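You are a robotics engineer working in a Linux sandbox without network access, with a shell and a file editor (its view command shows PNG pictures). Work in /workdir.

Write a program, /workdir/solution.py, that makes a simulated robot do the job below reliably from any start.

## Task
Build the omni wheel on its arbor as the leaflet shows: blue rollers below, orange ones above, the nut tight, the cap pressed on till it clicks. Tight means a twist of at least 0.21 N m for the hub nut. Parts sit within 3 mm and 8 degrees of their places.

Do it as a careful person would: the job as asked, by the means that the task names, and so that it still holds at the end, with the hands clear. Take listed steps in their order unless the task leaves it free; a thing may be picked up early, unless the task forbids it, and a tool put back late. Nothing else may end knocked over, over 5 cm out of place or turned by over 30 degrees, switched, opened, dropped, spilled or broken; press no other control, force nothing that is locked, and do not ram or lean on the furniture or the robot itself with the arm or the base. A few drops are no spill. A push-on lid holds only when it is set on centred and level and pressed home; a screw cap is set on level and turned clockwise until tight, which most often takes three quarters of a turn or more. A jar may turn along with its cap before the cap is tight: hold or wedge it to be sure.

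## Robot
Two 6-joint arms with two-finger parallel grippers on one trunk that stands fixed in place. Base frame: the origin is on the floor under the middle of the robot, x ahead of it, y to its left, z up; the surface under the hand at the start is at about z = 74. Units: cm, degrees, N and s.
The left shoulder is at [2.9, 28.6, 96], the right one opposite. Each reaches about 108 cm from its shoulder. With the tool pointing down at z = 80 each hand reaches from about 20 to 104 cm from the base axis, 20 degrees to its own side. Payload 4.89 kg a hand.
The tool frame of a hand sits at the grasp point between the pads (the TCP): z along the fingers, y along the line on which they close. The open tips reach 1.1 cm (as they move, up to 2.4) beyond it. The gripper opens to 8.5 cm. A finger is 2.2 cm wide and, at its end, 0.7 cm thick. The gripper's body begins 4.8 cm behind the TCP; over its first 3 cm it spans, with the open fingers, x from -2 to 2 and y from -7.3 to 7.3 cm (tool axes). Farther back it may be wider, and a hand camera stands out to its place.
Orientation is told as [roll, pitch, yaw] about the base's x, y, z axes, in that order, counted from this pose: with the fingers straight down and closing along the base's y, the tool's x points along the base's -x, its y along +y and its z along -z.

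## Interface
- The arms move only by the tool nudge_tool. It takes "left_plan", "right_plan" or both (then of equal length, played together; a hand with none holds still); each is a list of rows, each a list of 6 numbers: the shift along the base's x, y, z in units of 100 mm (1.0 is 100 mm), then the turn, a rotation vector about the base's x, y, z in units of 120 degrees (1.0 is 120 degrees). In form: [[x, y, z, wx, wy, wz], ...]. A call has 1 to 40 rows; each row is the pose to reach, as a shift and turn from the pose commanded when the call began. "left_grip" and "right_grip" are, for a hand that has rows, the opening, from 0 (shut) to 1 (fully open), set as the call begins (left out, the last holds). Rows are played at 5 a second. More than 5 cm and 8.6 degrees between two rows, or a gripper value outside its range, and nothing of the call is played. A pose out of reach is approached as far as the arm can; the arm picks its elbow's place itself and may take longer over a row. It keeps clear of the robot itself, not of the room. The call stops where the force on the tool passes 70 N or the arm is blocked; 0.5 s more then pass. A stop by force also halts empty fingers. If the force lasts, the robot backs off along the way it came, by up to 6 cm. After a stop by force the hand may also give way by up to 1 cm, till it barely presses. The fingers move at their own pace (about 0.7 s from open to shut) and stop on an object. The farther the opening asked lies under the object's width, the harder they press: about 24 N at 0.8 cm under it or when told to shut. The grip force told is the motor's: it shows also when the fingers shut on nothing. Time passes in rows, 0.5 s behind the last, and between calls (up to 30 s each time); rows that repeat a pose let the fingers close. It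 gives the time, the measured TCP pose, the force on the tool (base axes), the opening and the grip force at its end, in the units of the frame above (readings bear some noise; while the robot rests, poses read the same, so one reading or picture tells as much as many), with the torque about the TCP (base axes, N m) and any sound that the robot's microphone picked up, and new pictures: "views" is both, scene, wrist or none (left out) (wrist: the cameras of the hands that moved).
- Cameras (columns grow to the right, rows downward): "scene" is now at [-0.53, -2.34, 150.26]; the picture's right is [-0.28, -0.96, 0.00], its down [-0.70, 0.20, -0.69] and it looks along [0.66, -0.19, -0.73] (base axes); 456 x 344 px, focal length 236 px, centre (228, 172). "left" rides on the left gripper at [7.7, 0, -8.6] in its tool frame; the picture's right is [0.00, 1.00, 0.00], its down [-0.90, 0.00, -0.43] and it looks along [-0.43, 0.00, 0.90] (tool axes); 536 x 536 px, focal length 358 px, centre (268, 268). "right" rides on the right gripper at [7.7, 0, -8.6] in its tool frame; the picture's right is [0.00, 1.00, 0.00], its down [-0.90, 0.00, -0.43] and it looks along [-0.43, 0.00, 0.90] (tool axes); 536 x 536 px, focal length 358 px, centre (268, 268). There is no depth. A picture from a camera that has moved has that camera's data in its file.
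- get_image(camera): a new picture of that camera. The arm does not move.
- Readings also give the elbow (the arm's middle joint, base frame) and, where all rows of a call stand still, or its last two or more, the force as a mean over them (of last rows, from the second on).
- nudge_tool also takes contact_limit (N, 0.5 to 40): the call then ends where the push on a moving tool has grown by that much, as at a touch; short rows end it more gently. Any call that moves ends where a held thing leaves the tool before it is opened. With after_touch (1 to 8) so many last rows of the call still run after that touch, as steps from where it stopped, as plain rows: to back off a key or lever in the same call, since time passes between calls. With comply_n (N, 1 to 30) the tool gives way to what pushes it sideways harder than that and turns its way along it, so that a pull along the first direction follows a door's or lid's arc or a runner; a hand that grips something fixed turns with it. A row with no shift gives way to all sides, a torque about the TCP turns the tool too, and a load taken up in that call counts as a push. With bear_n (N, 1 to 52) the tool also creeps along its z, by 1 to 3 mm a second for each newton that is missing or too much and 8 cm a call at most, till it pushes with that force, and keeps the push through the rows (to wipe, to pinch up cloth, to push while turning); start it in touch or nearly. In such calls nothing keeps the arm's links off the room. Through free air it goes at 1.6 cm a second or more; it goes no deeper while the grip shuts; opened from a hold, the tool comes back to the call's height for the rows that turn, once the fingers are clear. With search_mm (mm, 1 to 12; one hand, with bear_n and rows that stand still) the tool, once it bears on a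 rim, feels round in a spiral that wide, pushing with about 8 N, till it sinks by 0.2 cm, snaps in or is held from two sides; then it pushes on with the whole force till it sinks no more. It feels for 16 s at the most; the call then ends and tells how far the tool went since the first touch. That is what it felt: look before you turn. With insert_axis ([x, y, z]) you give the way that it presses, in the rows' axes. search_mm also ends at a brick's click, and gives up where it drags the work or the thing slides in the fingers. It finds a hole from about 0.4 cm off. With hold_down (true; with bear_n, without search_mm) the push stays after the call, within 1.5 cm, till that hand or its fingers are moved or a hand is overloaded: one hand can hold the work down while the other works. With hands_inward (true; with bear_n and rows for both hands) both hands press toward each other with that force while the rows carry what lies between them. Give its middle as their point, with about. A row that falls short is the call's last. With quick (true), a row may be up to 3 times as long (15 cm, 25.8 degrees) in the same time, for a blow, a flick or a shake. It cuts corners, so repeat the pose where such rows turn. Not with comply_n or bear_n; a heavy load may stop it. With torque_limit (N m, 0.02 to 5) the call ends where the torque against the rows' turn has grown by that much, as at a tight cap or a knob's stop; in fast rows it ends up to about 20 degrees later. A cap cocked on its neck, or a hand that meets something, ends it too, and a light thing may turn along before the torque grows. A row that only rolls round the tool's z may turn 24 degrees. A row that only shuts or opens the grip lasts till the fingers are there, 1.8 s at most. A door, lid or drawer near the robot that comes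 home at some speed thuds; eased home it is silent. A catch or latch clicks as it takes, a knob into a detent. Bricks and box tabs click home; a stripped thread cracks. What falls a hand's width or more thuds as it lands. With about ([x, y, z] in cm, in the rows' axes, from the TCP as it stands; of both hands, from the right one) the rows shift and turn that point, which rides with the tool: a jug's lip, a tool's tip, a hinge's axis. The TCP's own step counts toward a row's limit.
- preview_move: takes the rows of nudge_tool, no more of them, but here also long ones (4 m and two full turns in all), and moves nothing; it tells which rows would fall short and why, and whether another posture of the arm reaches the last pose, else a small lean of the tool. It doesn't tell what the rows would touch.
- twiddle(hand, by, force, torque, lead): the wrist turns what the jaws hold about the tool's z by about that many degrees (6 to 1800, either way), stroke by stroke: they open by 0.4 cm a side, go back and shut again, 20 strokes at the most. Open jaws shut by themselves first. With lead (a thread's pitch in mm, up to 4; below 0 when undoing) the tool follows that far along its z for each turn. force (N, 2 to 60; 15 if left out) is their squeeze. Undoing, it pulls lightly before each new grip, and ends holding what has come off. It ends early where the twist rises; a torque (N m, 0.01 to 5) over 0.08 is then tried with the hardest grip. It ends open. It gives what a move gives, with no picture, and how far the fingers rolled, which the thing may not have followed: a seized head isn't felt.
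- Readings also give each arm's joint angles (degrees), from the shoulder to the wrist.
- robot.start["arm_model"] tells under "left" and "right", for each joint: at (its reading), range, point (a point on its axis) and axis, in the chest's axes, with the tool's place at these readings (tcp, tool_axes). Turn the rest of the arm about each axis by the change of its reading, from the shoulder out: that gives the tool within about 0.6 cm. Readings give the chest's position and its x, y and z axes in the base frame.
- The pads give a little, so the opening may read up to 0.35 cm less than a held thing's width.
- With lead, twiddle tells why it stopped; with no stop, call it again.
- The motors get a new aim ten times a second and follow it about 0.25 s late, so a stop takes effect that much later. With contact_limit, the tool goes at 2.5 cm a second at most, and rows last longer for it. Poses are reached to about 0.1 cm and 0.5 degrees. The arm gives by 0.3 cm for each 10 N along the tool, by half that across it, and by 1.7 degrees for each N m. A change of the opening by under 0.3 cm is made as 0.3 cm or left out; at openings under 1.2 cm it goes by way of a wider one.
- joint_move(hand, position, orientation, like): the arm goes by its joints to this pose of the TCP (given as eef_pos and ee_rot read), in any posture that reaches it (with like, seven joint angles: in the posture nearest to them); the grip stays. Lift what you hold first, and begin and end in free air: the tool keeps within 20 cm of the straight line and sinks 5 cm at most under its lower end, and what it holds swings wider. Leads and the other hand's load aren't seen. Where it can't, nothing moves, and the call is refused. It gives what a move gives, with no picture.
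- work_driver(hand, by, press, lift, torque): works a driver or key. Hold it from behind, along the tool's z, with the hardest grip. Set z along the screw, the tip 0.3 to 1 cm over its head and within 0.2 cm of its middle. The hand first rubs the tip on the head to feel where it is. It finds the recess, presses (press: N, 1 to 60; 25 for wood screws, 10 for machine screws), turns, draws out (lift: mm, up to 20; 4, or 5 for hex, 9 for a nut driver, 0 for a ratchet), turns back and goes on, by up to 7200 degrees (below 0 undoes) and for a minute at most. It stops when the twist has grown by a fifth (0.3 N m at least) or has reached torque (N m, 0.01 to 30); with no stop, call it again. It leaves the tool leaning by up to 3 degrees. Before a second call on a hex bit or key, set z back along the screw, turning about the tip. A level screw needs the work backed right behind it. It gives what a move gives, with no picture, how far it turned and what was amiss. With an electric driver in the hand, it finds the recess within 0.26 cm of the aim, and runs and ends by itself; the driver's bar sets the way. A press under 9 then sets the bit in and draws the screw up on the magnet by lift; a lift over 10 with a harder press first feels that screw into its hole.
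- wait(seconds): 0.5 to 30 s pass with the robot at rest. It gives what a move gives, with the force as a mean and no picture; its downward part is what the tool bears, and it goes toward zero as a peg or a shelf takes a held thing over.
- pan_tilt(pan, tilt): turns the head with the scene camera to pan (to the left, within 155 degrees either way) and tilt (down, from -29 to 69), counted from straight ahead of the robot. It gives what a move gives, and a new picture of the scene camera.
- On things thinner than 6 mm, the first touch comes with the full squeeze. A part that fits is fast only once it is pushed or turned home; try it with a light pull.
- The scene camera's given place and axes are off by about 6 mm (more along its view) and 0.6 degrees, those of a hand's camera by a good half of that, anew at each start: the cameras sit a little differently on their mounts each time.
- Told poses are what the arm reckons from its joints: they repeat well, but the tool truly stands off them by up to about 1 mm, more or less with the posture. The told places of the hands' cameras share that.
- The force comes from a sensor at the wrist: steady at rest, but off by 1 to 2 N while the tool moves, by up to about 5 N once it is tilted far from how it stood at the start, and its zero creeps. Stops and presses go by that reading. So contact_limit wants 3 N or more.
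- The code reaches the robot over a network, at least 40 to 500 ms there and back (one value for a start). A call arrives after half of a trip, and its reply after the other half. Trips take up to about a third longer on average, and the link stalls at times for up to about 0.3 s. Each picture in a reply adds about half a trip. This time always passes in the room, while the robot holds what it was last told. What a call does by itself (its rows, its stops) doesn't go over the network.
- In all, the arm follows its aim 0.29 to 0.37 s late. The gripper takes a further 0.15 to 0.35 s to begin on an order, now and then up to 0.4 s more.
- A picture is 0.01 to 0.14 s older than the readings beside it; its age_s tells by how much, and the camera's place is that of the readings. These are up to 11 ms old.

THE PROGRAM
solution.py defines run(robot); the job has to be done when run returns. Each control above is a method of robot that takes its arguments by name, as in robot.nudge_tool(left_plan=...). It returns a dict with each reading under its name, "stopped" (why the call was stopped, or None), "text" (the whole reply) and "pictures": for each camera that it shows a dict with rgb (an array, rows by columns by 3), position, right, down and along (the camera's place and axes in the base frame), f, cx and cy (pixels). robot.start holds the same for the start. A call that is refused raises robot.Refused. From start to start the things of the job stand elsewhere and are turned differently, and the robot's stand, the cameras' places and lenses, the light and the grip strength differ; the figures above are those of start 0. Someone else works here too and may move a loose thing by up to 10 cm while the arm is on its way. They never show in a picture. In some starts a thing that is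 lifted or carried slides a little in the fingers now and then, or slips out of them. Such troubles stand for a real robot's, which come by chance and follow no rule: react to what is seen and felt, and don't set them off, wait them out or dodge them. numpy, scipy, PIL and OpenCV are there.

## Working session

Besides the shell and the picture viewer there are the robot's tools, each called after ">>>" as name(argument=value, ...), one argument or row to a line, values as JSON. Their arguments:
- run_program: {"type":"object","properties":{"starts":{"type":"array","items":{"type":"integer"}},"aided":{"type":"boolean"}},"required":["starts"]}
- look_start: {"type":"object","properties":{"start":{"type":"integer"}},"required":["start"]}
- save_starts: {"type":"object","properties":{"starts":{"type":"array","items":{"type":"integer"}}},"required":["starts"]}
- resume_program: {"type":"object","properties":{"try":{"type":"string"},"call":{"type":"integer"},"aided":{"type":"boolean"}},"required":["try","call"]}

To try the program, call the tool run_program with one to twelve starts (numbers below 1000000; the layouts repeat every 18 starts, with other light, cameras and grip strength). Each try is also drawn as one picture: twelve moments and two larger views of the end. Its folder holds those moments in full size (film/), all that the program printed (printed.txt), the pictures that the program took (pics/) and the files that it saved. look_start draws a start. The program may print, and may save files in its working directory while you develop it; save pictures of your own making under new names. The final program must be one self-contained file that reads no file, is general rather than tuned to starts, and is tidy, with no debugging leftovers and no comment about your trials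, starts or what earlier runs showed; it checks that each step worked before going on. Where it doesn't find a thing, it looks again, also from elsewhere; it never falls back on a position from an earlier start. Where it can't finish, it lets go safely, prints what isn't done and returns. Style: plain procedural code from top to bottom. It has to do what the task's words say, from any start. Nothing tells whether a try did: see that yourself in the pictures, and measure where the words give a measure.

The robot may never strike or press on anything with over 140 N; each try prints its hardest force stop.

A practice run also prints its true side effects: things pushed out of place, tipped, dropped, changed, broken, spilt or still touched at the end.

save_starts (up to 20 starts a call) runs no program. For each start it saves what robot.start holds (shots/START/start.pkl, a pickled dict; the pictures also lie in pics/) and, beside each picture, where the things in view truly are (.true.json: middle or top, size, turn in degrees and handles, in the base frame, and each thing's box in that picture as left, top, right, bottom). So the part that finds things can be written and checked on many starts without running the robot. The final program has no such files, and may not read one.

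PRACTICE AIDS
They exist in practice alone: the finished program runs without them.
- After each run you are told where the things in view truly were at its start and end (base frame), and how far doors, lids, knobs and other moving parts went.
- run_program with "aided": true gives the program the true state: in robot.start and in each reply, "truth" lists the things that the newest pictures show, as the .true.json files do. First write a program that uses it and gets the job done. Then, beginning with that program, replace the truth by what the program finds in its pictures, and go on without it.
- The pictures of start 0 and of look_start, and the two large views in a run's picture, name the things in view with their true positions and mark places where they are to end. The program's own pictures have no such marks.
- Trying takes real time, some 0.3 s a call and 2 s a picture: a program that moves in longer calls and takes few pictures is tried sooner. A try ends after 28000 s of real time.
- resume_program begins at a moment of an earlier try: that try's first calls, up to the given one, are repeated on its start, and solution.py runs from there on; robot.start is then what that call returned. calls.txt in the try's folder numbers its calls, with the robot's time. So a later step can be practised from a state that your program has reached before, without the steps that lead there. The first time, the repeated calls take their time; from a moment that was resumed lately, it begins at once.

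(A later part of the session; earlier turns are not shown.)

```bash
cd /workdir; cat dev/p1_shapes.py dev/p2_vision.py
```

```text
"""Builds the omni wheel on its arbor with the right hand, guided by that hand's camera and by touch.

Lengths are in cm, angles in degrees, forces in N. A "thing" is a dict with its kind, its place p and its axes R.
"""
from itertools import product
from types import SimpleNamespace

import cv2
import numpy as np
from scipy.spatial import cKDTree
from scipy.spatial.transform import Rotation

state = SimpleNamespace()


# ---------------------------------------------------------------- geometry

UP = np.array([0.0, 0.0, 1.0])
LEVEL = np.zeros(3)


def turned(vector):
    """Rotation matrix of a rotation vector in degrees."""
    return Rotation.from_rotvec(np.asarray(vector, float), degrees=True).as_matrix()


def heading(angle):
    return np.array([np.cos(np.radians(angle)), np.sin(np.radians(angle)), 0.0])


def bearing(vector):
    return np.degrees(np.arctan2(vector[1], vector[0]))


def wrapped(angle, period=360):
    return (angle + period / 2) % period - period / 2


def spun(points, angle):
    return np.asarray(points, float) @ turned(angle * UP)[:2, :2].T


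def ring(radius, corners=40, start=0.0):
    return np.array([radius * heading(start + 360 * k / corners)[:2] for k in range(corners)])


def pentagon(apothem):
    return ring(apothem / np.cos(np.radians(36)), 5, 36)


def block(x, y, half_x, half_y):
    return np.array([[x + a * half_x, y + b * half_y] for a, b in ((-1, -1), (1, -1), (1, 1), (-1, 1))])


def lattice(half_x, half_y, step):
    """Level grid of points about the origin, rows along y and columns along x."""
    x, y = np.meshgrid(*(step * np.arange(-int(half / step), int(half / step) + 1) for half in (half_x, half_y)))
    return np.dstack([x, y, 0 * x])


def upright(kind, place, yaw):
    return {"kind": kind, "p": np.array(place, float), "R": turned(yaw * UP)}


def placed(points, thing):
    return thing["p"] + points @ thing["R"].T


def relative(thing, frame):
    return dict(thing, p=(thing["p"] - frame["p"]) @ frame["R"], R=frame["R"].T @ thing["R"])


def absolute(thing, frame):
    return dict(thing, p=placed(thing["p"], frame), R=frame["R"] @ thing["R"])


def apart(thing, other):
    return np.linalg.norm((thing["p"] - other["p"])[:2])


# ---------------------------------------------------------------- the parts

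ROLLERS, DISCS = ("blue", "orange"), ("carrier", "cover")
DECK = 2.1             # height of one carrier, which is also the step between the two rows of rollers
AXLE = 4.2             # length of a roller's axle
SEAT_RADIUS = 4.5      # from the arbor to the axle of a seated roller
SEAT_DEPTH = 0.45      # from a carrier's top down to that axle
CAP = 0.675            # half the cap's height
STUD_TOP = 5.95        # from the lower carrier's top up to the end of the stud


def lobe(slot=0.0):
    """Outline of the lobe between the pockets at 0 and 72 degrees, with axle slots of the given half width."""
    notch = [(SEAT_RADIUS + a * slot, b) for a, b in ((-1, 1.57), (-1, 2.18), (1, 2.18), (1, 1.57))] if slot else []
    side = np.array([(3.36, 1.57)] + notch)
    rim = [5.33 * heading(a)[:2] for a in np.linspace(17.13, 54.87, 7)]
    return np.vstack([side, rim, spun(side[::-1] * [1, -1], 72)])


def star(start):
    return np.vstack([spun(lobe(), start + 72 * k) for k in range(5)])


def roller_deck(start, floor):
    """Plate, slotted lobes and hub of a carrier whose top is at height 0 and whose first pocket is at start."""
    layers = ((0.0, floor, -0.6), (0.24, None, -0.15), (0.39, None, 0.0))
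    lobes = [(spun(np.vstack([lobe(slot), 4.15 * heading(36)[:2]]), start + 72 * k), bottom, top)
             for k in range(5) for slot, bottom, top in layers]
    return [(spun(pentagon(3.36), start), floor, -1.08), (pentagon(1.75), -1.08, 0.0)] + lobes


def height_in(shape, at):
    index = np.clip(np.round((at[..., :2] + shape["half"]) / shape["cell"]), 0, len(shape["heights"]) - 1).astype(int)
    return shape["heights"][index[..., 1], index[..., 0]]


def prism_shape(prisms, rest, colour, bore=None, rounded=(), yaws=(0,)):
    """Height map and edge samples of a stack of prisms (outline, bottom, top); rounded ones have no edges."""
    cell, half = 0.04, max(np.abs(outline).max() for outline, _, _ in prisms) + 0.5
    heights = np.full((int(2 * half / cell) + 1,) * 2, -99.0, np.float32)
    holes = [] if bore is None else [(bore, None, -99.0)]
    for outline, _, top in sorted([*prisms, *rounded], key=lambda prism: prism[2]) + holes:
        cv2.fillPoly(heights, [np.round((outline + half) / cell * 16).astype(np.int32)], top, shift=4)
    shape, samples = {"heights": heights, "half": half, "cell": cell, "rest": rest, "colour": colour, "yaws": yaws}, []
    for outline, bottom, top in prisms + [(outline[::-1], None, 0.0) for outline, _, _ in holes]:
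        for a, b in zip(outline, np.roll(outline, -1, 0)):
            length = np.linalg.norm(b - a)
            along, count = (b - a) / length, max(1, int(length / 0.2))
            for share in (np.arange(count) + 0.5) / count:
                at, out = a + share * (b - a), np.array([along[1], -along[0]])
                beside = height_in(shape, at + 0.1 * out)
                if beside < top - 0.1 and height_in(shape, at - 0.1 * out) < top + 0.1:
                    samples.append([*at, top, *along, 0, 0])
                if bottom is not None and beside < bottom + 0.1:
                    samples.append([*at, bottom, *along, 0, 1])
    samples, faces = np.array(samples), lattice(half, half, 0.35).reshape(-1, 3)
    faces[:, 2] = height_in(shape, faces)
    faces, low = faces[faces[:, 2] > -99], samples[:, 6] > 0
    return dict(shape, points=samples[:, :3], tangents=samples[:, 3:6], low=low, faces=faces, cloud=np.vstack([faces, samples[:, :3]]))


def round_shape(profile, rest, colour):
    """A convex solid about its z axis with the profile (z, radius)."""
    hull, faces = (np.vstack([np.c_[ring(radius * share, corners), np.full(corners, z)] for z, radius in profile])
                   for share, corners in ((1, 72), (0.7, 8)))
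    return {"hull": hull, "faces": faces, "cloud": hull[::3], "rest": rest, "colour": colour, "yaws": (0,)}


def roller_shape(colour):
    """A barrel on its axle, which lies along x."""
    barrel = round_shape([(z, 1.0 - 0.2 * (z / 1.5) ** 2) for z in np.linspace(-1.5, 1.5, 21)], 1.0, colour)
    cloud = np.vstack([barrel["cloud"][:, ::-1], lattice(2.15, 0.15, 0.15).reshape(-1, 3) + 0.15 * UP])
    return dict(barrel, hull=barrel["hull"][:, ::-1], faces=barrel["faces"][:, ::-1], cloud=cloud, yaws=range(0, 180, 12))


BORE = pentagon(1.01)
POST = [(pentagon(0.97), 0.0, 2.9), (ring(0.45, 12), 2.9, STUD_TOP)]
FORKS = [(block(x, y, 0.45, 0.7), 0.5, 1.85) for x in (-2.1, 2.1) for y in 4.4 * np.arange(-2, 3)]
FIFTH = range(0, 72, 4)
SHAPES = {  # rest is the height of a thing's origin over what it lies on
    "arbor": prism_shape(roller_deck(0, -1.48), 4.05, "pale", rounded=POST, yaws=FIFTH),
    "carrier": prism_shape([(star(0), -DECK, 0.65 - DECK)] + roller_deck(36, 0.65 - DECK), DECK, "dark", BORE, yaws=FIFTH),
    "cover": prism_shape([(star(36), -1.55, -0.9), (pentagon(1.75), -0.9, 0.0)], 1.55, "pale", BORE, yaws=FIFTH),
    "blue": roller_shape("blue"),
    "orange": roller_shape("orange"),
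    "washer": prism_shape([(ring(1.7, 48), -0.3, 0.0)], 0.3, "pale", ring(0.52, 24)),
    "nut": prism_shape([(ring(1.48, 48), -1.0, 0.0)], 1.0, "brass", ring(0.5, 24)),
    "cap": round_shape([(-CAP, 0.9), (CAP - 0.25, 0.9), (CAP - 0.08, 0.82), (CAP, 0.66)], CAP, "red"),
    "rack": prism_shape([(block(0, 0, 2.8, 11.0), 0.0, 0.5)] + FORKS, 0.0, "wood", yaws=range(0, 180, 5)),
    "stand": prism_shape([(block(0, 0, 2.2, 2.2), 0.0, 0.4)], 0.0, "wood", rounded=[(ring(0.45, 12), 0.4, 1.7)]),
    "foot": prism_shape([(block(0, 0, 4.5, 6.0), 0.0, 0.6)], 0.0, "pale"),
}


# ---------------------------------------------------------------- seeing

MOUNT_PLACE = np.array([7.7, 0.0, -8.65])
MOUNT_AXES = np.array([[0.0, -0.9031, -0.4295], [1.0, 0.0, 0.0], [0.0, -0.4295, 0.9031]])
COLOURS = {  # ranges of hue, saturation and value
    "blue": [((200, 240), (0.45, 1), (0.09, 1))],
    "orange": [((13, 31), (0.68, 1), (0.09, 1))],
    "red": [((-15, 13), (0.45, 1), (0.09, 1))],
    "brass": [((35, 46), (0.66, 1), (0.09, 1)), ((46, 66), (0.33, 1), (0.09, 1))],
    "wood": [((24, 44), (0.28, 0.66), (0.09, 1))],
    "mat": [((85, 170), (0.15, 0.55), (0.09, 1))],
    "pale": [((0, 360), (0, 0.26), (0.38, 1))],
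    "dark": [((0, 360), (0, 0.3), (0, 0.38))],
}
GREYS = ("pale", "dark")


def tip_depth(opening):
    """How far the finger tips reach beyond the TCP."""
    return np.sqrt(5.75 ** 2 - (opening / 2 - 0.565) ** 2) - 3.3


def finger_blocks(opening):
    """Convex pieces of the fingers and their links, as corner points in the tool frame."""
    tip, gap = tip_depth(opening), opening / 2
    pieces = [[(1.1, gap, tip), (1.1, gap + 0.75, tip), (1.1, gap, tip - 3.8), (1.1, gap + 0.75, tip - 3.8)],
              [(0.8, gap + 0.7, tip - 0.7), (0.8, gap + 1.4, tip - 0.7), (0.8, gap + 0.7, tip - 4), (0.8, gap + 1.4, tip - 4)],
              [(1.95, gap + 0.1, tip - 3.8), (1.95, gap + 1.5, tip - 3.8), (1.4, gap + 3.1, tip - 4.4),
               (1.4, 6.4 + 0.11 * opening, -6.8), (1.95, 0.9, -6.8)]]
    return [np.array([(s * x, side * y, z) for x, y, z in piece for s in (-1, 1)]) for piece in pieces for side in (-1, 1)]


def make_view(picture, opening):
    """A picture with the pose of the tool that carried the camera."""
    axes = np.array([picture["right"], picture["down"], picture["along"]], float).T @ MOUNT_AXES.T
    axes = Rotation.from_matrix(axes).as_matrix()
    rgb = cv2.GaussianBlur(picture["rgb"].astype(np.float32), (0, 0), 0.7)
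    return {"p": np.array(picture["position"], float) - axes @ MOUNT_PLACE, "R": axes, "f": picture["f"],
            "centre": np.array([picture["cx"], picture["cy"]]) - 0.5, "rgb": rgb, "opening": opening,
            "hsv": cv2.cvtColor(np.minimum(rgb / 255, 1), cv2.COLOR_RGB2HSV), "masks": {}}


def eye(view):
    """Place and axes of the camera, with the calibrated error of its mount."""
    return view["p"] + view["R"] @ state.lens_place, view["R"] @ state.lens_axes


def project(view, points):
    place, axes = eye(view)
    local = (points - place) @ axes
    return local[..., :2] / np.maximum(local[..., 2:], 0.1) * view["f"] + view["centre"]


def sample(image, pixels):
    pixels = pixels.astype(np.float32)
    flat = pixels if pixels.ndim == 3 else pixels[None]
    values = cv2.remap(image, flat[..., 0], flat[..., 1], cv2.INTER_LINEAR)
    return values if pixels.ndim == 3 else values[0]


def mask(view, name):
    """Pixels of a colour, or ("clear") those that neither the hand nor the picture's border spoils."""
    if name not in view["masks"]:
        hue, saturation, value = cv2.split(view["hsv"])
        if name == "clear":
            found = np.zeros(hue.shape, np.uint8)
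            found[3:-40, 3:-3] = 1
            for piece in finger_blocks(view["opening"]):
                corners = project(view, placed(piece, view))
                cv2.fillConvexPoly(found, cv2.convexHull(corners.round().astype(np.int32)), 0)
            found = cv2.erode(found, np.ones((7, 7), np.uint8))
        else:
            found = np.any([((hue - h[0]) % 360 <= h[1] - h[0]) & (s[0] <= saturation) & (saturation <= s[1])
                            & (v[0] <= value) & (value <= v[1]) for h, s, v in COLOURS[name]], 0)
        view["masks"][name] = found.astype(np.float32)
    return view["masks"][name]


def hidden(thing, points, place):
    """Which points the body of a prism-shaped thing hides from a camera at place."""
    shape = SHAPES[thing["kind"]]
    points, place = (points - thing["p"]) @ thing["R"], (place - thing["p"]) @ thing["R"]
    rays = place - points
    rays /= np.linalg.norm(rays, axis=1, keepdims=True)
    steps = points[:, None] + rays[:, None] * np.r_[np.arange(0.2, 3, 0.15), np.arange(3, 11, 0.4)][:, None]
    return (height_in(shape, steps) > steps[..., 2] + 0.03).any(1)


def contour(thing, view):
    """Visible edge points of a thing and their normals in the picture."""
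    shape, (place, _) = SHAPES[thing["kind"]], eye(view)
    if "hull" in shape:
        cloud = placed(shape["hull"], thing)
        pixels = project(view, cloud)
        order = cv2.convexHull((pixels - pixels.mean(0)).astype(np.float32), returnPoints=False)[:, 0]
        order = np.r_[order, order[0]]
        path = np.r_[0, np.cumsum(np.linalg.norm(np.diff(pixels[order], axis=0), axis=1))]
        marks = np.linspace(0, path[-1], int(np.clip(path[-1] / 2.5, 20, 120)), endpoint=False)
        points, ahead, behind = (np.stack([np.interp((marks + shift) % path[-1], path, c) for c in cloud[order].T], 1)
                                 for shift in (0, 1, -1))
        tangents, keep = ahead - behind, True
    else:
        points, tangents = placed(shape["points"], thing), shape["tangents"] @ thing["R"].T
        rays = (place - points) / np.linalg.norm(place - points, axis=1, keepdims=True)
        facing = (np.cross(tangents, thing["R"][:, 2]) * rays).sum(1)
        keep = ~hidden(thing, points, place) & (~shape["low"] | (facing > 0.2))
    keep = keep & (sample(mask(view, "clear"), project(view, points)) > 0.99)
    points, tangents = points[keep], tangents[keep]
    along = project(view, points + 0.01 * tangents) - project(view, points)
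    along /= np.linalg.norm(along, axis=1, keepdims=True) + 1e-9
    return points, np.c_[along[:, 1], -along[:, 0]]


def edge_offsets(view, pixels, normals, shape, reach):
    """Distance along each normal to the likeliest edge in the picture; nan where there is none."""
    steps = np.arange(-reach - 1.5, reach + 1.6, 0.5)
    lines = pixels[:, None] + steps[None, :, None] * normals[:, None]
    side = normals[:, None, ::-1] * [1, -1]
    rgb = sum(sample(view["rgb"], lines + k * side) for k in (-1, 0, 1)) / 3
    channels = rgb @ np.array([[0.33, 1, 0], [0.33, -1, 0.8], [0.33, 0, -0.8]]) * [0.4 if "hull" in shape else 1.2, 1, 1]
    slope = np.linalg.norm(channels[:, 4:] - channels[:, :-4], axis=2)
    before, here, after = slope[:, :-2], slope[:, 1:-1], slope[:, 2:]
    steps, lines = steps[3:-3], lines[:, 3:-3]
    contrast = here / np.sqrt(rgb[:, 3:-3].mean(2) + 20)
    score = ((here >= before) & (here > after) & (contrast > 0.35)) * np.sqrt(contrast) * np.exp(-(steps / reach) ** 2)
    if "hull" in shape:
        inside, outside = (sample(mask(view, shape["colour"]), lines + k * normals[:, None]) for k in (-2.5, 3))
        score *= (inside > 0.5) & (outside < 0.5)
    rows, best = np.arange(len(pixels)), score.argmax(1)
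    before, here, after = before[rows, best], here[rows, best], after[rows, best]
    offsets = steps[best] + 0.25 * (after - before) / np.maximum(2 * here - before - after, 1e-6)
    return np.where(score[rows, best] > 0, offsets, np.nan)


def refine(thing, views, spread, reaches=(7, 5, 3, 2, 2), calibrate=False):
    """Fits a thing's pose to the edges in the views, and with calibrate the camera's mount as well.

    spread holds the doubt about the given pose along and about the thing's own axes. The result's "support" is the share
    of the visible edges that the pictures bear out, and "seen" their number.
    """
    thing, frame, shape = dict(thing), thing["R"], SHAPES[thing["kind"]]
    doubt = np.r_[spread[:3], np.radians(spread[3:]), [0.5] * 3, [0.01] * 3, [0.015] * 3 * len(views)] + 1e-5
    doubt[6:12] *= 1 if calibrate else 1e-4
    total = np.zeros(len(doubt))
    for reach in reaches:
        slopes, misses = [np.zeros((0, len(doubt)))], [np.zeros(0)]
        for k, view in enumerate(views):
            view = dict(view, p=view["p"] + total[12 + 3 * k:15 + 3 * k])
            points, normals = contour(thing, view)
            if len(points) == 0:
                continue
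            place, axes = eye(view)
            local = (points - place) @ axes
            pull = np.c_[normals, -(normals * local[:, :2]).sum(1) / local[:, 2]] * view["f"] / local[:, 2:] @ axes.T
            slope = np.zeros((len(points), len(doubt)))
            slope[:, :6] = np.c_[pull @ frame, np.cross(points - thing["p"], pull) @ frame]
            slope[:, 6:12] = -np.c_[pull @ view["R"], np.cross(points - place, pull) @ view["R"]]
            slope[:, 12 + 3 * k:15 + 3 * k] = -pull
            slopes.append(slope)
            misses.append(edge_offsets(view, project(view, points), normals, shape, reach))
        slope, miss = np.vstack(slopes), np.concatenate(misses)
        thing["seen"], found = len(miss), np.isfinite(miss)
        slope, miss, step = slope[found], miss[found], np.zeros(len(doubt))
        for scale in reach * np.array([0.7, 0.4, 0.25, 0.2]):
            weight = 1 / (1 + ((miss - slope @ step) / scale) ** 2) ** 2 / 0.6 ** 2
            step = np.linalg.solve(slope.T * weight @ slope + np.diag(doubt ** -2.0),
                                   slope.T * weight @ miss - total / doubt ** 2)
        total += step
        thing["p"] = thing["p"] + frame @ step[:3]
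        thing["R"] = turned(np.degrees(frame @ step[3:6])) @ thing["R"]
        thing["support"] = (np.abs(miss - slope @ step) < 0.9).sum() / max(thing["seen"], 1)
        if calibrate:
            state.lens_place = state.lens_place + step[6:9]
            state.lens_axes = turned(np.degrees(step[9:12])) @ state.lens_axes
            for view in views:
                view["masks"].pop("clear", None)
    return thing


def has_colour(thing, views):
    """Whether the pictures show the thing's own colour where its faces would be."""
    shape = SHAPES[thing["kind"]]
    clear, right = (np.hstack([sample(mask(view, name), project(view, placed(shape["faces"], thing))) for view in views])
                    for name in ("clear", shape["colour"]))
    return clear @ right > 0.55 * clear.sum()


def confirmed(thing, views, support=0.4):
    return thing["seen"] > 15 and (thing["support"] > 0.8 or thing["support"] > support and has_colour(thing, views))


def silhouette(view, things):
    covered = np.zeros(view["rgb"].shape[:2], np.uint8)
    for thing in things:
        outline = project(view, placed(SHAPES[thing["kind"]]["cloud"], thing))
        cv2.fillConvexPoly(covered, cv2.convexHull(outline.round().astype(np.int32)), 1)
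    return cv2.dilate(covered, np.ones((9, 9), np.uint8))


def without(view, things):
    """The view with the things blanked out."""
    return dict(view, masks={"clear": mask(view, "clear") * (1 - silhouette(view, things))})


# ---------------------------------------------------------------- searching

GRID = 0.2


def lay_out(views, grid, colour):
    """The views as seen from above on a level grid: the share of a colour, or else the edges' doubled directions."""
    total, weight = 0, 0
    for view in views:
        pixels = project(view, grid)
        clear = sample(mask(view, "clear"), pixels)
        if colour not in GREYS:
            seated = silhouette(view, [thing for thing in state.built if thing["kind"] == colour])
            layer = sample(mask(view, colour) * (1 - seated), pixels)
        else:
            flat = np.log(sample(view["rgb"], pixels) + 12)
            slope = cv2.Sobel(flat, -1, 1, 0) + 1j * cv2.Sobel(flat, -1, 0, 1)
            layer = (slope ** 2).sum(2) / ((np.abs(slope) ** 2).sum(2) + 0.5)
        total, weight = total + clear * layer, weight + clear
    field = total / np.maximum(weight, 1)
    return [cv2.GaussianBlur(part.astype(np.float32), (0, 0), 1.0) for part in (field.real, field.imag)]


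def stencil(shape, axes):
    """Points and weights that match a thing with the given axes: its footprint if it has a colour, else its upper edges."""
    if shape["colour"] in GREYS:
        normals = shape["tangents"][~shape["low"]] @ axes.T @ [1j, -1, 0]
        return shape["points"][~shape["low"]] @ axes.T, normals ** 2 / len(normals)
    corners = shape.get("hull", shape["cloud"]) @ axes.T
    outline = cv2.convexHull(corners[:, :2].astype(np.float32))
    points = lattice(*np.abs(corners).max(0)[:2] + 1, GRID).reshape(-1, 3) + UP * np.median(corners[:, 2])
    depth = np.array([cv2.pointPolygonTest(outline, tuple(point[:2]), True) for point in points])
    inside, around = depth > 0, (depth < -0.3) & (depth > -0.9)
    return points, inside / inside.sum() - 0.7 * around / around.sum()


def matches(kind, views, area, lifts, leans=(LEVEL,)):
    """Rough poses of the things of a kind in an area (a frame with half sizes), the best match first."""
    shape, fields, poses = SHAPES[kind], {}, []
    by_edges, radius = shape["colour"] in GREYS, np.linalg.norm(shape["cloud"][:, :2], axis=1).max()
    size = int(radius / GRID) + 7
    grid = placed(lattice(*np.add(area["half"], size * GRID), GRID), area) * [1, 1, 0]
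    best, which = np.zeros(grid.shape[:2]), np.zeros(grid.shape[:2], int)
    for lean, yaw in product(leans, shape["yaws"]):
        axes, tilt = turned(lean) @ turned(yaw * UP), np.radians(np.linalg.norm(lean))
        points, weights = stencil(shape, axes)
        cells, levels = np.clip(np.round(points[:, :2] / GRID).astype(int) + size, 0, 2 * size), np.round(points[:, 2] / 0.8)
        for lift in lifts:
            height, score = state.floor + lift + shape["rest"] * np.cos(tilt) + radius * np.sin(tilt), -0.01 * lift
            for level in set(levels):
                layer = round((height + points[levels == level, 2].mean()) / GRID)
                if layer not in fields:
                    fields[layer] = lay_out(views, grid + layer * GRID * UP, shape["colour"])
                kernel = np.zeros((2 * size + 1,) * 2, complex)
                np.add.at(kernel, tuple(cells[levels == level].T[::-1]), weights[levels == level])
                score += sum(cv2.filter2D(field, -1, part) for field, part in zip(fields[layer], (kernel.real, kernel.imag)) if part.any())
            which[score > best], best = len(poses), np.maximum(best, score)
            poses.append((height, area["R"] @ axes))
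    best, which, grid = (array[size:-size, size:-size] for array in (best, which, grid))
    found = []
    while len(found) < 8 and best.max() > (0.1 if by_edges else 0.3):
        at = np.unravel_index(best.argmax(), best.shape)
        height, axes = poses[which[at]]
        found.append({"kind": kind, "p": grid[at] + height * UP, "R": axes, "score": best[at]})
        best[np.linalg.norm(grid - grid[at], axis=2) < 0.75 * radius + 0.7] = 0
    return [thing for thing in found if has_colour(thing, views)]
```

```bash
cd /workdir; cat dev/p3_motion.py dev/p4_survey.py
```

```text
# ---------------------------------------------------------------- moving

DOWN = np.diag([-1.0, 1.0, -1.0])
REACH = 81.0           # greatest distance from the shoulder to the end of the forearm
SIDE_ROOM = 9.5        # how far that end may go beyond the mat's right edge, toward the wall
MAX_YAW = 130


def attitude(yaw, lean=LEVEL):
    """Tool axes: fingers down, turned by yaw, then leaned by a level rotation vector."""
    return turned(lean) @ turned(yaw * UP) @ DOWN


def lean_and_yaw(axes):
    pivot = np.cross(-UP, axes[:, 2])
    lean = pivot / max(np.linalg.norm(pivot), 1e-9) * np.degrees(np.arccos(min(1.0, -axes[2, 2])))
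    return lean, bearing(-(turned(-lean) @ axes)[:, 0])


def overreach(pose):
    """By how much a tool pose would take the forearm's end too far out, and too far to the right."""
    wrist = pose["p"] - 24.2 * pose["R"][:, 2] - state.shoulder
    across = heading(bearing(wrist) - np.degrees(np.arcsin(13.3 / np.linalg.norm(wrist[:2]))) + 90)
    link = np.cross(across, pose["R"][:, 2])
    end = wrist + 10 * link / np.linalg.norm(link) - 13.3 * across
    beside = (state.mat["p"] - state.shoulder - end) @ state.mat["R"][:, 1] - state.mat["half"][1]
    return np.linalg.norm(end) - REACH, beside - SIDE_ROOM


def within_reach(pose, pivot):
    """The pose, leaned about pivot toward the robot and away from the wall as far as the arm needs it."""
    leans = turned(heading(bearing(pivot - state.shoulder) - 90)), turned(-state.mat["R"][:, 0])
    for _ in range(50):
        excess = overreach(pose)
        if max(excess) <= 0:
            break
        lean = leans[np.argmax(excess)]
        pose = {"p": pivot + lean @ (pose["p"] - pivot), "R": lean @ pose["R"]}
    return pose


def shifted(pose, shift):
    return dict(pose, p=pose["p"] + shift)


def reading(name):
    return np.array(state.reply["right_" + name], float)


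def read_pose():
    return {"p": reading("eef_pos"), "R": Rotation.from_euler("xyz", reading("ee_rot"), degrees=True).as_matrix() @ DOWN}


def between(first, last, pace):
    """Poses that lead from first to last in even steps, without turning the wrist through its end."""
    first, last = (np.hstack([pose["p"], *lean_and_yaw(pose["R"])]) for pose in (first, last))
    turn = np.linalg.norm((last - first)[3:6]) + abs(last[6] - first[6])
    count = int(max(1, np.ceil(np.linalg.norm((last - first)[:3]) / pace), np.ceil(turn / 8)))
    return [{"p": row[:3], "R": attitude(row[6], row[3:6])} for row in np.linspace(first, last, count + 1)[1:]]


def move(*poses, pace=4.0, opening=None, rest=0, **options):
    """Leads the tool through the poses at pace cm a row; tells whether it got there."""
    path = [state.tool]
    for pose in poses:
        path += between(path[-1], pose, pace)
    path = path[1:] + path[-1:] * rest
    if opening is not None:
        options["right_grip"] = opening / 8.5
    while path:
        start, part, path = state.tool, path[:30], path[30:]
        rows = [[*(pose["p"] - start["p"]) / 10, *Rotation.from_matrix(pose["R"] @ start["R"].T).as_rotvec(degrees=True) / 120]
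                for pose in part]
        state.reply = state.robot.nudge_tool(right_plan=rows, **options)
        state.clicked |= any(f"heard: {sound}" in state.reply["text"] for sound in ("snap", "click"))
        state.tool, line = part[-1], part[-1]["p"] - start["p"]
        if state.reply["stopped"] and "contact_limit" in options:
            state.tool = shifted(start, line * (line @ (reading("eef_pos") - start["p"])) / (line @ line))
            return False
        if state.reply["stopped"] or "out of reach" in state.reply["text"]:
            state.tool = read_pose()
            return False
    return True


def look(*poses, rest=1, **options):
    """Moves, then takes a picture with the hand's camera, whose place also corrects the reckoned pose."""
    move(*poses, rest=rest, **options)
    view = make_view(state.robot.get_image(camera="right")["pictures"]["right"], float(reading("opening")))
    drift = view["p"] - state.tool["p"]
    state.tool = shifted(state.tool, drift - 0.75 * np.clip(drift, -0.15, 0.15))
    return view


def viewpoint(target, distance, yaw, lean=LEVEL):
    """Tool pose from which the camera sees target a little off the picture's middle, away from the fingers."""
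    axes = attitude(yaw, lean)
    return within_reach({"p": target - axes @ (MOUNT_PLACE + distance * np.array([-0.28, 0.0, 0.96])), "R": axes}, target)


# ---------------------------------------------------------------- the bench

PARTS = {"blue": 5, "carrier": 1, "orange": 5, "cover": 1, "washer": 1, "nut": 1, "cap": 1}
LIFTS = (0.0, 0.6, 1.2)    # how far over the mat a loose part may rest
LEANS = [tilt * heading(way) for tilt, step in ((12, 60), (23, 36), (34, 30)) for way in range(0, 360, step)]


class Unfinished(Exception):
    """The job cannot be carried on."""


def outline_mat(green, grid):
    """Frame and half sizes of the largest green patch, with x across the bench; None unless it is mat-sized."""
    count, labels, stats, _ = cv2.connectedComponentsWithStats(cv2.morphologyEx(np.uint8(green), cv2.MORPH_OPEN, np.ones((3, 3))))
    if count < 2:
        return None
    points = grid[labels == 1 + stats[1:, cv2.CC_STAT_AREA].argmax()]
    middle, _, angle = cv2.minAreaRect(points[:, :2].astype(np.float32))
    mat = upright("mat", [*middle, state.floor], wrapped(angle, 90))
    mat["half"] = np.abs((points - mat["p"]) @ mat["R"]).max(0)[:2]
    return mat if mat["half"].min() > 10 else None


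def find_mat():
    """Finds the green mat roughly with the head camera."""
    for pan in (None, -20, 10, -45, 40):
        reply = state.robot.start if pan is None else state.robot.pan_tilt(pan=pan, tilt=46)
        picture, grid = reply["pictures"]["scene"], lattice(50, 80, 0.5) + [75, 0, state.floor]
        local = (grid - picture["position"]) @ np.array([picture["right"], picture["down"], picture["along"]]).T
        pixels = local[..., :2] / np.maximum(local[..., 2:], 1) * picture["f"] + [picture["cx"], picture["cy"]]
        hsv = cv2.cvtColor(sample(picture["rgb"].astype(np.float32), pixels) / 255, cv2.COLOR_RGB2HSV)
        state.mat = outline_mat(mask({"hsv": hsv, "masks": {}}, "mat"), grid)
        if state.mat:
            return
    raise Unfinished("the mat was not found")


def overview(yaw=0):
    """Pictures of the whole mat and the bench around it."""
    x, y = state.mat["half"] * [0.5, 0.72]
    targets = placed(np.array([(-x, -y, 0), (-x, 0, 0), (-x, y, 0), (x, y, 0), (x, 0, 0), (x, -y, 0)]), state.mat)
    poses = [viewpoint(target, 35, yaw) for target in targets]
    move(within_reach(shifted(state.tool, UP * max(0, state.floor + 17 - state.tool["p"][2])), state.tool["p"]), opening=8.5)
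    return [look(pose) for pose in poses]


def recognise(kind, views, area, lifts=LIFTS, leans=(LEVEL,)):
    """The things of a kind that the views bear out, the best match first."""
    found = []
    for thing in matches(kind, views, area, lifts, leans):
        if not found or thing["score"] > 0.55 * found[0]["score"]:
            thing = refine(thing, views, doubt_about(kind), (9, 6, 4, 3, 2))
            if confirmed(thing, views, 0.4 if SHAPES[kind]["colour"] in GREYS else 0.15):
                found.append(thing)
    return found


def doubt_about(kind):
    if kind in ROLLERS:
        return [0.5, 0.5, 0.5, 0, 6, 10]
    return [0.5, 0.5, 0.5, 2, 2, 5 if len(SHAPES[kind]["yaws"]) > 1 else 0]


def trace_mat(views):
    grid = placed(lattice(*state.mat["half"] + 10, GRID), state.mat)
    state.mat = outline_mat(lay_out(views, grid, "mat")[0] > 0.5, grid) or state.mat


def calibrate_on(wheel):
    """Looks at the lower carrier from all round and fits its pose and the camera's mount, the least turned views first."""
    sides = [(0, 15), (0, -20), (-65, 0), (-125, -20), (-90, 18), (65, 0), (125, -20), (90, 18)]
    views = [look(viewpoint(wheel["p"], 23, yaw, pitch * heading(yaw - 90))) for yaw, pitch in sides]
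    state.lens_place, state.lens_axes = MOUNT_PLACE, MOUNT_AXES
    wheel = refine(wheel, views[:2], [0.7, 0.7, 0.7, 0, 0, 4], (14, 10, 7, 5))
    for limit, reaches in ((65, (20, 14, 10, 7, 5, 3, 2)), (90, (10, 7, 5, 3, 2)), (125, (10, 7, 5, 3, 2, 2))):
        chosen = [view for view, (yaw, _) in zip(views, sides) if abs(yaw) <= limit]
        wheel = refine(wheel, chosen, [1, 1, 1, 0, 0, 4], reaches, calibrate=True)
    return wheel


def find_wheel():
    """Finds the lower carrier on its arbor; gives the pictures of the bench."""
    for yaw in (0, 30, -30):
        views = overview(yaw)
        trace_mat(views)
        for wheel in matches("arbor", views, state.mat, [0.0])[:2]:
            state.wheel = calibrate_on(wheel)
            if state.wheel["support"] > 0.55:
                state.floor = state.mat["p"][2] = state.wheel["p"][2] - SHAPES["arbor"]["rest"]
                trace_mat(views)
                return views
    raise Unfinished("the lower carrier was not found on its arbor")


def take_stock(views, margin):
    """Notes where the loose parts lie: on the mat or up to margin beside it, else on the wheel, else leaning on something."""
    bench = dict(shifted(state.mat, -state.mat["R"][:, 0]), half=state.mat["half"] + [3.5, margin])
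    on_wheel, heights = dict(state.wheel, half=(6, 6)), np.arange(2.5, 10, 0.7)
    state.loose = []
    for kind, count in PARTS.items():
        missing = count - sum(thing["kind"] == kind for thing in state.built)
        found = [thing for thing in recognise(kind, views, bench) if apart(thing, state.wheel) > 5] if missing else []
        if len(found) < missing:
            found += recognise(kind, views, on_wheel, heights)
        if len(found) < missing and SHAPES[kind]["colour"] in GREYS:
            found = recognise(kind, views, bench, [0.0], LEANS) or recognise(kind, views, on_wheel, heights[:8], LEANS)
        state.loose += found[:missing]


def survey():
    """Finds the wheel, the loose parts, and the fixtures that the fingers have to keep clear of."""
    find_mat()
    views = find_wheel()
    take_stock(views, 7)
    under = [("foot", state.wheel)] + [("stand", thing) for thing in state.loose
                                       if thing["kind"] == "washer" and thing["p"][2] > state.floor + 1]
    state.fixtures = [upright(kind, [*thing["p"][:2], state.floor], bearing(state.mat["R"][:, 0])) for kind, thing in under]
    state.fixtures += recognise("rack", views, state.mat, [0.0])[:2]


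def search_for(kind):
    """Looks over the bench anew, from several sides if need be, until a loose part of a kind is known."""
    for yaw in (0, 35, -35):
        if not any(thing["kind"] == kind for thing in state.loose):
            take_stock(overview(yaw), 14)
    if not any(thing["kind"] == kind for thing in state.loose):
        raise Unfinished(f"no loose part of the kind '{kind}' was found")
```

```bash
cd /workdir; cat dev/p5_handle.py
```

```text
# ---------------------------------------------------------------- keeping clear

def others(things, *but):
    return [thing for thing in things if all(thing is not other for other in but)]


def obstacles(near, *but):
    """Points on all that is known to stand about, and on a fence that keeps the hand off what is round the mat."""
    things = [state.wheel, *state.fixtures, *state.built, *others(state.loose, *but)]
    along, height = lattice(45, 15, 0.8).reshape(-1, 3).T[:2] + [[0], [15]]
    back = max(state.mat["half"][0] + 0.5, relative(near, state.mat)["p"][0] + 3) + 0.45 * height
    sides = [np.c_[along / 2, np.full(len(along), side * (state.mat["half"][1] + 13.5)), height] for side in (-1, 1)]
    fence = placed(np.vstack([np.c_[back, along, height], *sides]), state.mat)
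    return np.vstack([fence] + [placed(SHAPES[thing["kind"]]["cloud"], thing) for thing in things])


def hand_boxes(least, most):
    """The hand, with its jaws anywhere between two openings, and its load, as boxes that run back without end.

    A box is its range along the tool's x, its range to either side along y, and its front along z.
    """
    tip = tip_depth(least)
    boxes = [(-1.1, 1.1, least / 2, most / 2 + 0.75, tip), (-0.8, 0.8, least / 2, most / 2 + 1.4, tip - 0.7),
             (-2, 2, least / 2, most / 2 + 3.1, tip - 3.8), (-2, 2, 0, 7.3, -4.8), (-6, 10.5, 0, 4.5, -7.5)]
    if state.held:
        x, y, z = placed(SHAPES[state.held["kind"]]["cloud"], state.held).T
        boxes.append((x.min(), x.max(), 0, np.abs(y).max(), z.max()))
    return np.array(boxes)


def clearance(pose, boxes, points):
    x, y, z = ((points - pose["p"]) @ pose["R"]).T
    x0, x1, y0, y1, front = boxes.T[..., None]
    gaps = (x - np.clip(x, x0, x1)) ** 2 + (np.abs(y) - np.clip(np.abs(y), y0, y1)) ** 2 + np.maximum(z - front, 0) ** 2
    return np.sqrt(gaps.min(initial=99))


def in_sight(thing, pose, points):
    """Whether none of the points stands between a thing and the camera of a tool pose."""
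    line, offsets = placed(MOUNT_PLACE, pose) - thing["p"], points - thing["p"]
    along = offsets @ line / np.linalg.norm(line)
    return not np.any((along > 1.5) & ((offsets ** 2).sum(1) - along ** 2 < 0.6 ** 2))


def lowest(pose, boxes):
    corners = [(x, side * y, front) for x0, x1, _, y, front in boxes for x in (x0, x1) for side in (-1, 1)]
    return placed(np.array(corners), pose)[:, 2].min()


def raised(pose, height):
    pose = shifted(pose, UP * max(0.0, height - pose["p"][2]))
    return within_reach(pose, pose["p"])


def way_to(goal):
    """Poses that lead up, across at the lowest clear height, and down to goal."""
    boxes, points = hand_boxes(1.0, 5.0 if state.held else 8.5), obstacles(goal)
    for height in state.floor + np.arange(5.5, 21):
        first, last = raised(state.tool, height), raised(goal, height)
        path = [within_reach(pose, pose["p"]) for pose in [first] + between(first, last, 2.0)]
        if all(lowest(pose, boxes) > state.floor + 2 and
               clearance(pose, boxes, points[np.linalg.norm(points - pose["p"], axis=1) < 20]) > 1.3 for pose in path):
            break
    return [first] + path[:-1:2] + [last, last, goal]


def backed(pose, distance):
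    return shifted(pose, -distance * pose["R"][:, 2])


# ---------------------------------------------------------------- picking up and laying down

GRIPS = {  # width between the jaws, and how far the finger tips go beyond the thing's origin
    "blue": (2.0, 0.5), "orange": (2.0, 0.5), "carrier": (3.91, 0.66), "cover": (3.91, 0.66),
    "washer": (3.4, 0.42), "nut": (2.96, 0.8), "cap": (1.8, 0.35),
}
LEVELS = ((0, 0), (0.16, 0.2))    # how much higher up a grip may be taken, and at what cost
BARREL_LEVELS = ((0, 0), (0.15, 0.08), (0.3, 0.25), (0.65, 0.9))
TILTS = [(0, pitch, 0.15 * bool(pitch) + 0.006 * abs(pitch)) for pitch in (0, -10, 10, -19, 19, -27, 27, -35, 35)]
BARREL_TILTS = [(roll, pitch, cost + 0.005 * abs(roll)) for roll in (0, -8, 8, -15, 15) for _, pitch, cost in TILTS]
MAX_LEAN = 38
CLOSING_IN = (16, 11, 7, 4, 2, 2)    # how far, in pixels, edges are looked for from one round of a fit to the next


def holds_on(thing):
    """How the jaws can take a thing: cost, the tool's yaw from the thing's and its shift, width, tilts and levels."""
    width, slant = GRIPS[thing["kind"]][0], np.degrees(np.arccos(min(1.0, thing["R"][2, 2])))
    if thing["kind"] in ROLLERS:
        sides = [(0.15 * bool(x) + 0.15 * x * x, yaw, (x, 0, 0), width, BARREL_TILTS, BARREL_LEVELS)
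                 for x in 0.35 * np.arange(-4, 5) for yaw in (0, 180)]
        ends = [(0.2 + 0.25 * x * x, yaw, (x, 0, 0), AXLE, TILTS, LEVELS[:1]) for x in 0.4 * np.arange(-2, 3) for yaw in (-90, 90)]
        return sides + ends
    if thing["kind"] in DISCS:
        return [(0, flat + 90 * side, (0, 0.205 * side, 0), width, TILTS, LEVELS) for flat in range(0, 360, 72) for side in (-1, 1)]
    if slant > 45:    # a toppled part is taken from as near its top as the hand can lean
        tilts = [(0, side * (slant - lean), 0.5 - 0.017 * lean) for lean in (0, 12, 19, 26, 33) for side in (-1, 1)]
        return [(0, yaw, (x, 0, 0), width, tilts, LEVELS[:1]) for yaw in range(0, 360, 10) for x in (0, -0.45, 0.45)]
    return [(0, yaw, LEVEL, width, TILTS, LEVELS) for yaw in range(0, 360, 15)]


def grips_on(thing):
    """The tool poses, with width, opening and cost, in which the arm can take a thing."""
    for cost, yaw, shift, width, tilts, levels in holds_on(thing):
        for roll, pitch, price in tilts:
            axes = thing["R"] @ attitude(yaw) @ turned([roll, 0, 0]) @ turned([0, pitch, 0])
            grip = backed({"p": thing["p"] + axes @ shift, "R": axes, "width": width}, tip_depth(width) - GRIPS[thing["kind"]][1])
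            wrist = abs(bearing(-axes[:, 0]))
            if wrist <= MAX_YAW and -axes[2, 2] >= np.cos(np.radians(MAX_LEAN)) and max(overreach(grip)) <= 0:
                for (higher, more), closer in product(levels, (0, 0.6)):
                    total = cost + price + more + 0.15 * closer + 0.0004 * wrist
                    yield dict(backed(grip, higher), opening=width + 1.4 - closer, cost=total)


def plan_grip(thing, *ignored):
    """The grip, with its merit, that leaves the hand the most room and a view of the thing at the least cost."""
    own = SHAPES[thing["kind"]]["cloud"]
    points = np.vstack([obstacles(thing, thing, *ignored), placed(own[np.linalg.norm(own[:, :2], axis=1) > 2.4], thing)])
    distance = np.linalg.norm(points - thing["p"], axis=1)
    points = points[(distance < 7) | (distance < 22) & (points[:, 2] > thing["p"][2] + 0.5)]
    best, floor = {"merit": -np.inf}, np.clip(thing["p"][2] - SHAPES[thing["kind"]]["rest"], state.floor - 0.2, state.floor)
    for grip in sorted(grips_on(thing), key=lambda grip: grip["cost"]):
        if 0.5 - grip["cost"] > best["merit"]:
            boxes = hand_boxes(grip["width"], grip["opening"])
            room = min(clearance(grip, boxes, points), 0.3 + 2 * (lowest(grip, boxes) - floor), 0.5)
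            failed = sum(apart(grip, old) < 1 and abs(grip["R"][:, 1] @ old["R"][:, 1]) > 0.94 for old in state.failed_grips)
            merit = room - grip["cost"] - (room < 0.03) - 0.25 * failed - 0.5 * (not in_sight(thing, backed(grip, 5), points))
            best = max(best, dict(grip, merit=merit), key=lambda plan: plan["merit"])
    return best


def settled(thing):
    """The thing set level on the mat, if it is all on the mat and nearly in that pose; else None."""
    shape, axis = SHAPES[thing["kind"]], thing["R"][:, 0 if thing["kind"] in ROLLERS else 2]
    level = upright(thing["kind"], [*thing["p"][:2], state.floor + shape["rest"]], bearing(thing["R"][:, 0]))
    spread = np.abs((placed(shape["faces"], level) - state.mat["p"]) @ state.mat["R"]).max(0)[:2]
    slope = abs(axis[2]) if thing["kind"] in ROLLERS else np.linalg.norm(axis - UP)
    return level if all(spread < state.mat["half"]) and abs(thing["p"] - level["p"])[2] < 0.25 and slope < 0.09 else None


def mouth_votes(cap, view):
    """How many of the cap's ends in a picture look as they should, less those that do not: only its mouth is dark."""
    value, sight = view["hsv"][..., 2], eye(view)[0] - cap["p"]
    body = np.median(sample(value, project(view, placed(SHAPES["cap"]["faces"], cap))))
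    facing = sight @ cap["R"][:, 2] / np.linalg.norm(sight)
    dark = sample(value, project(view, placed(np.sign(facing) * CAP * UP[None], cap)))[0] < 0.45 * body
    return (abs(facing) > 0.12) * (1 if dark == (facing < 0) else -1)


def posture_of(cap, views):
    """The cap as it lies: upright, on its side or on its head."""
    postures = [LEVEL, 180 * heading(0)] + [90 * heading(way) for way in range(0, 360, 45)]
    fits = [refine(dict(cap, R=turned(lean)), views, [0.5, 0.5, 0.5, 12, 12, 0], CLOSING_IN) for lean in postures]
    best = max(fits, key=lambda fit: fit["support"] + 0.1 * (fit["R"][2, 2] > 0.9) + 0.1 * sum(mouth_votes(fit, view) for view in views))
    return best if best["R"][2, 2] < 0.96 else dict(best, R=np.eye(3))


def follow(thing, view):
    """A resting thing's place and yaw, fitted anew to one picture."""
    return refine(thing, [view], [0.4, 0.4, 0.01, 0, 0, doubt_about(thing["kind"])[5]], (14, 9, 6, 4, 2, 2))


def let_go(spare=0.7, distance=4.0):
    """Opens the jaws a little and draws the hand back."""
    move(state.tool, rest=3, opening=min(8.5, float(reading("opening")) + spare))
    state.held = None
    move(backed(state.tool, distance), pace=1.0)


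def pick_up(kind):
    """Takes the handiest loose part of a kind, or first a part that lies in its way.

    Tells whether the part that was asked for sits in the hand so that it can be fitted.
    """
    search_for(kind)
    grip, thing = max(((plan_grip(thing), thing) for thing in state.loose if thing["kind"] == kind),
                      key=lambda pair: pair[0]["merit"])
    for other in others(state.loose, thing) if grip["merit"] < -0.15 else []:
        if apart(other, thing) < 10 and other["kind"] != "washer":
            aside = plan_grip(other)
            if min(aside["merit"], plan_grip(thing, other)["merit"]) > grip["merit"] + 0.25:
                take(other, aside)
                return False
    if "p" not in grip:
        raise Unfinished(f"a part of the kind '{kind}' lies out of reach")
    return take(thing, grip)


def take(known, grip):
    """Looks at a part from two sides and grasps it; tells whether it sits in the hand so that it can be fitted."""
    yaw, points = lean_and_yaw(grip["R"])[1], obstacles(known, known)
    yaws = yaw - np.copysign(1, yaw) * np.array([75, -75, 130, 45])
    poses = [viewpoint(known["p"], 24, yaw) for yaw in yaws[np.abs(yaws) <= MAX_YAW]]
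    side = look(*way_to(max(poses, key=lambda pose: in_sight(known, pose, points))), opening=8.5)
    above = look(*way_to(backed(grip, 5)), opening=grip["opening"])
    thing = posture_of(known, [side, above]) if known["kind"] == "cap" else known
    thing = refine(thing, [side, above], doubt_about(thing["kind"]), CLOSING_IN)
    level = settled(thing)
    thing = follow(level or thing, above)
    state.loose = others(state.loose, known)
    if confirmed(thing, [above]):
        grip = plan_grip(thing)
        if "p" in grip and grasp(thing, grip):
            return held_true(bool(level))
    state.failed_grips += [grip] * ("p" in grip)
    state.loose = []
    return False


def grasp(thing, grip):
    """Goes down on a thing by touch, shuts the jaws and notes how it sits in them; tells whether it is held."""
    turning = (grip["R"].T @ state.tool["R"]).trace() < 2.98
    move(*way_to(backed(grip, 5)) if turning else [], backed(grip, 3), opening=grip["opening"])
    for back in (0.4, 0.12):
        if move(grip, pace=0.25, contact_limit=4):
            break
        move(backed(state.tool, back))
    if np.linalg.norm(state.tool["p"] - grip["p"]) < 0.5:
        view = look(state.tool, rest=4, opening=0)
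        thing = follow(thing, view)
        if abs(view["opening"] - grip["width"]) < 0.45 and thing["support"] > 0.3:
            state.held = dict(relative(thing, view), width=grip["width"])
            state.held["outline"] = held_outline(view)
            return True
    let_go(grip["opening"] - reading("opening"), 5)
    return False


def held_true(from_mat):
    """Whether the held part sits square and deep enough between the jaws for its place on the wheel."""
    held = state.held
    if held["kind"] in ROLLERS:
        return from_mat and abs(held["R"][0, 0]) > 0.997 and abs(held["p"][0]) < 0.25 and held["p"][2] < 2.35
    return held["kind"] in DISCS or held["R"][2, 2] < -0.997


def held_outline(view):
    """Where the held part's faces appear in a picture of the hand's camera."""
    seen = refine(absolute(state.held, view), [view], [0.3, 0.3, 0.3, 5, 5, 5], (12, 8, 5, 3, 2))
    shape = SHAPES[seen["kind"]]
    marks = [[-1.5, 0, 0], [1.5, 0, 0]] if seen["kind"] in ROLLERS else [[0, 0, 0]] if len(shape["yaws"]) == 1 else 3 * np.eye(3)[:2]
    return project(view, placed(np.array(marks), seen))


def still_held():
    """Whether the jaws still have the part's width between them."""
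    if state.held and reading("opening") < state.held["width"] - 0.7:
        state.held, state.loose = None, []
    return bool(state.held)


def tool_for(seat, axes):
    """The tool pose nearest to the given axes that has the held part in the pose of seat, as far as the hand can lean."""
    held, own = state.held, 0 if state.held["kind"] in ROLLERS else 2
    has, wanted = axes @ held["R"][:, own], seat["R"][:, own]
    if held["kind"] in ROLLERS and has @ wanted < 0:
        wanted = -wanted
    lean, yaw = lean_and_yaw(Rotation.align_vectors(wanted, has)[0].as_matrix() @ axes)
    axes = attitude(yaw, lean * MAX_LEAN / max(MAX_LEAN, np.linalg.norm(lean)))
    if held["kind"] in DISCS:
        axes = turned(UP * wrapped(bearing(seat["R"][:, 0]) - bearing(axes @ held["R"][:, 0]), 72)) @ axes
    return {"p": seat["p"] - axes @ held["p"], "R": axes}


def lay_down():
    """Lays the held part on a free spot of the mat, from where it can be taken anew."""
    kind, width = state.held["kind"], state.held["width"]
    margin = max(4, np.linalg.norm(SHAPES[kind]["cloud"][:, :2], axis=1).max() + 0.5)
    boxes, points, plans = hand_boxes(width, width + 1.4), obstacles(state.mat), []
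    hold = tool_for(upright(kind, SHAPES[kind]["rest"] * UP, 0), DOWN)
    for spot in placed(lattice(*state.mat["half"] - margin, 1.5).reshape(-1, 3), state.mat):
        pose = shifted(hold, spot)
        handy = sum(max(overreach(shifted(each, 2 * UP))) < -1 for each in (pose, {"p": spot + 2 * UP, "R": DOWN}))
        room = clearance(pose, boxes, points[np.abs(points - spot).max(1) < 15])
        plans.append((min(room, 2.5) + handy - 0.01 * apart(pose, state.tool), pose))
    pose = max(plans, key=lambda plan: plan[0])[1]
    move(*way_to(shifted(pose, 2.5 * UP)))
    if still_held():
        move(shifted(pose, -0.4 * UP), pace=0.15, contact_limit=3)
        laid = absolute(state.held, pose)
        state.loose.append(upright(kind, laid["p"], bearing(laid["R"][:, 0])))
        let_go()
```

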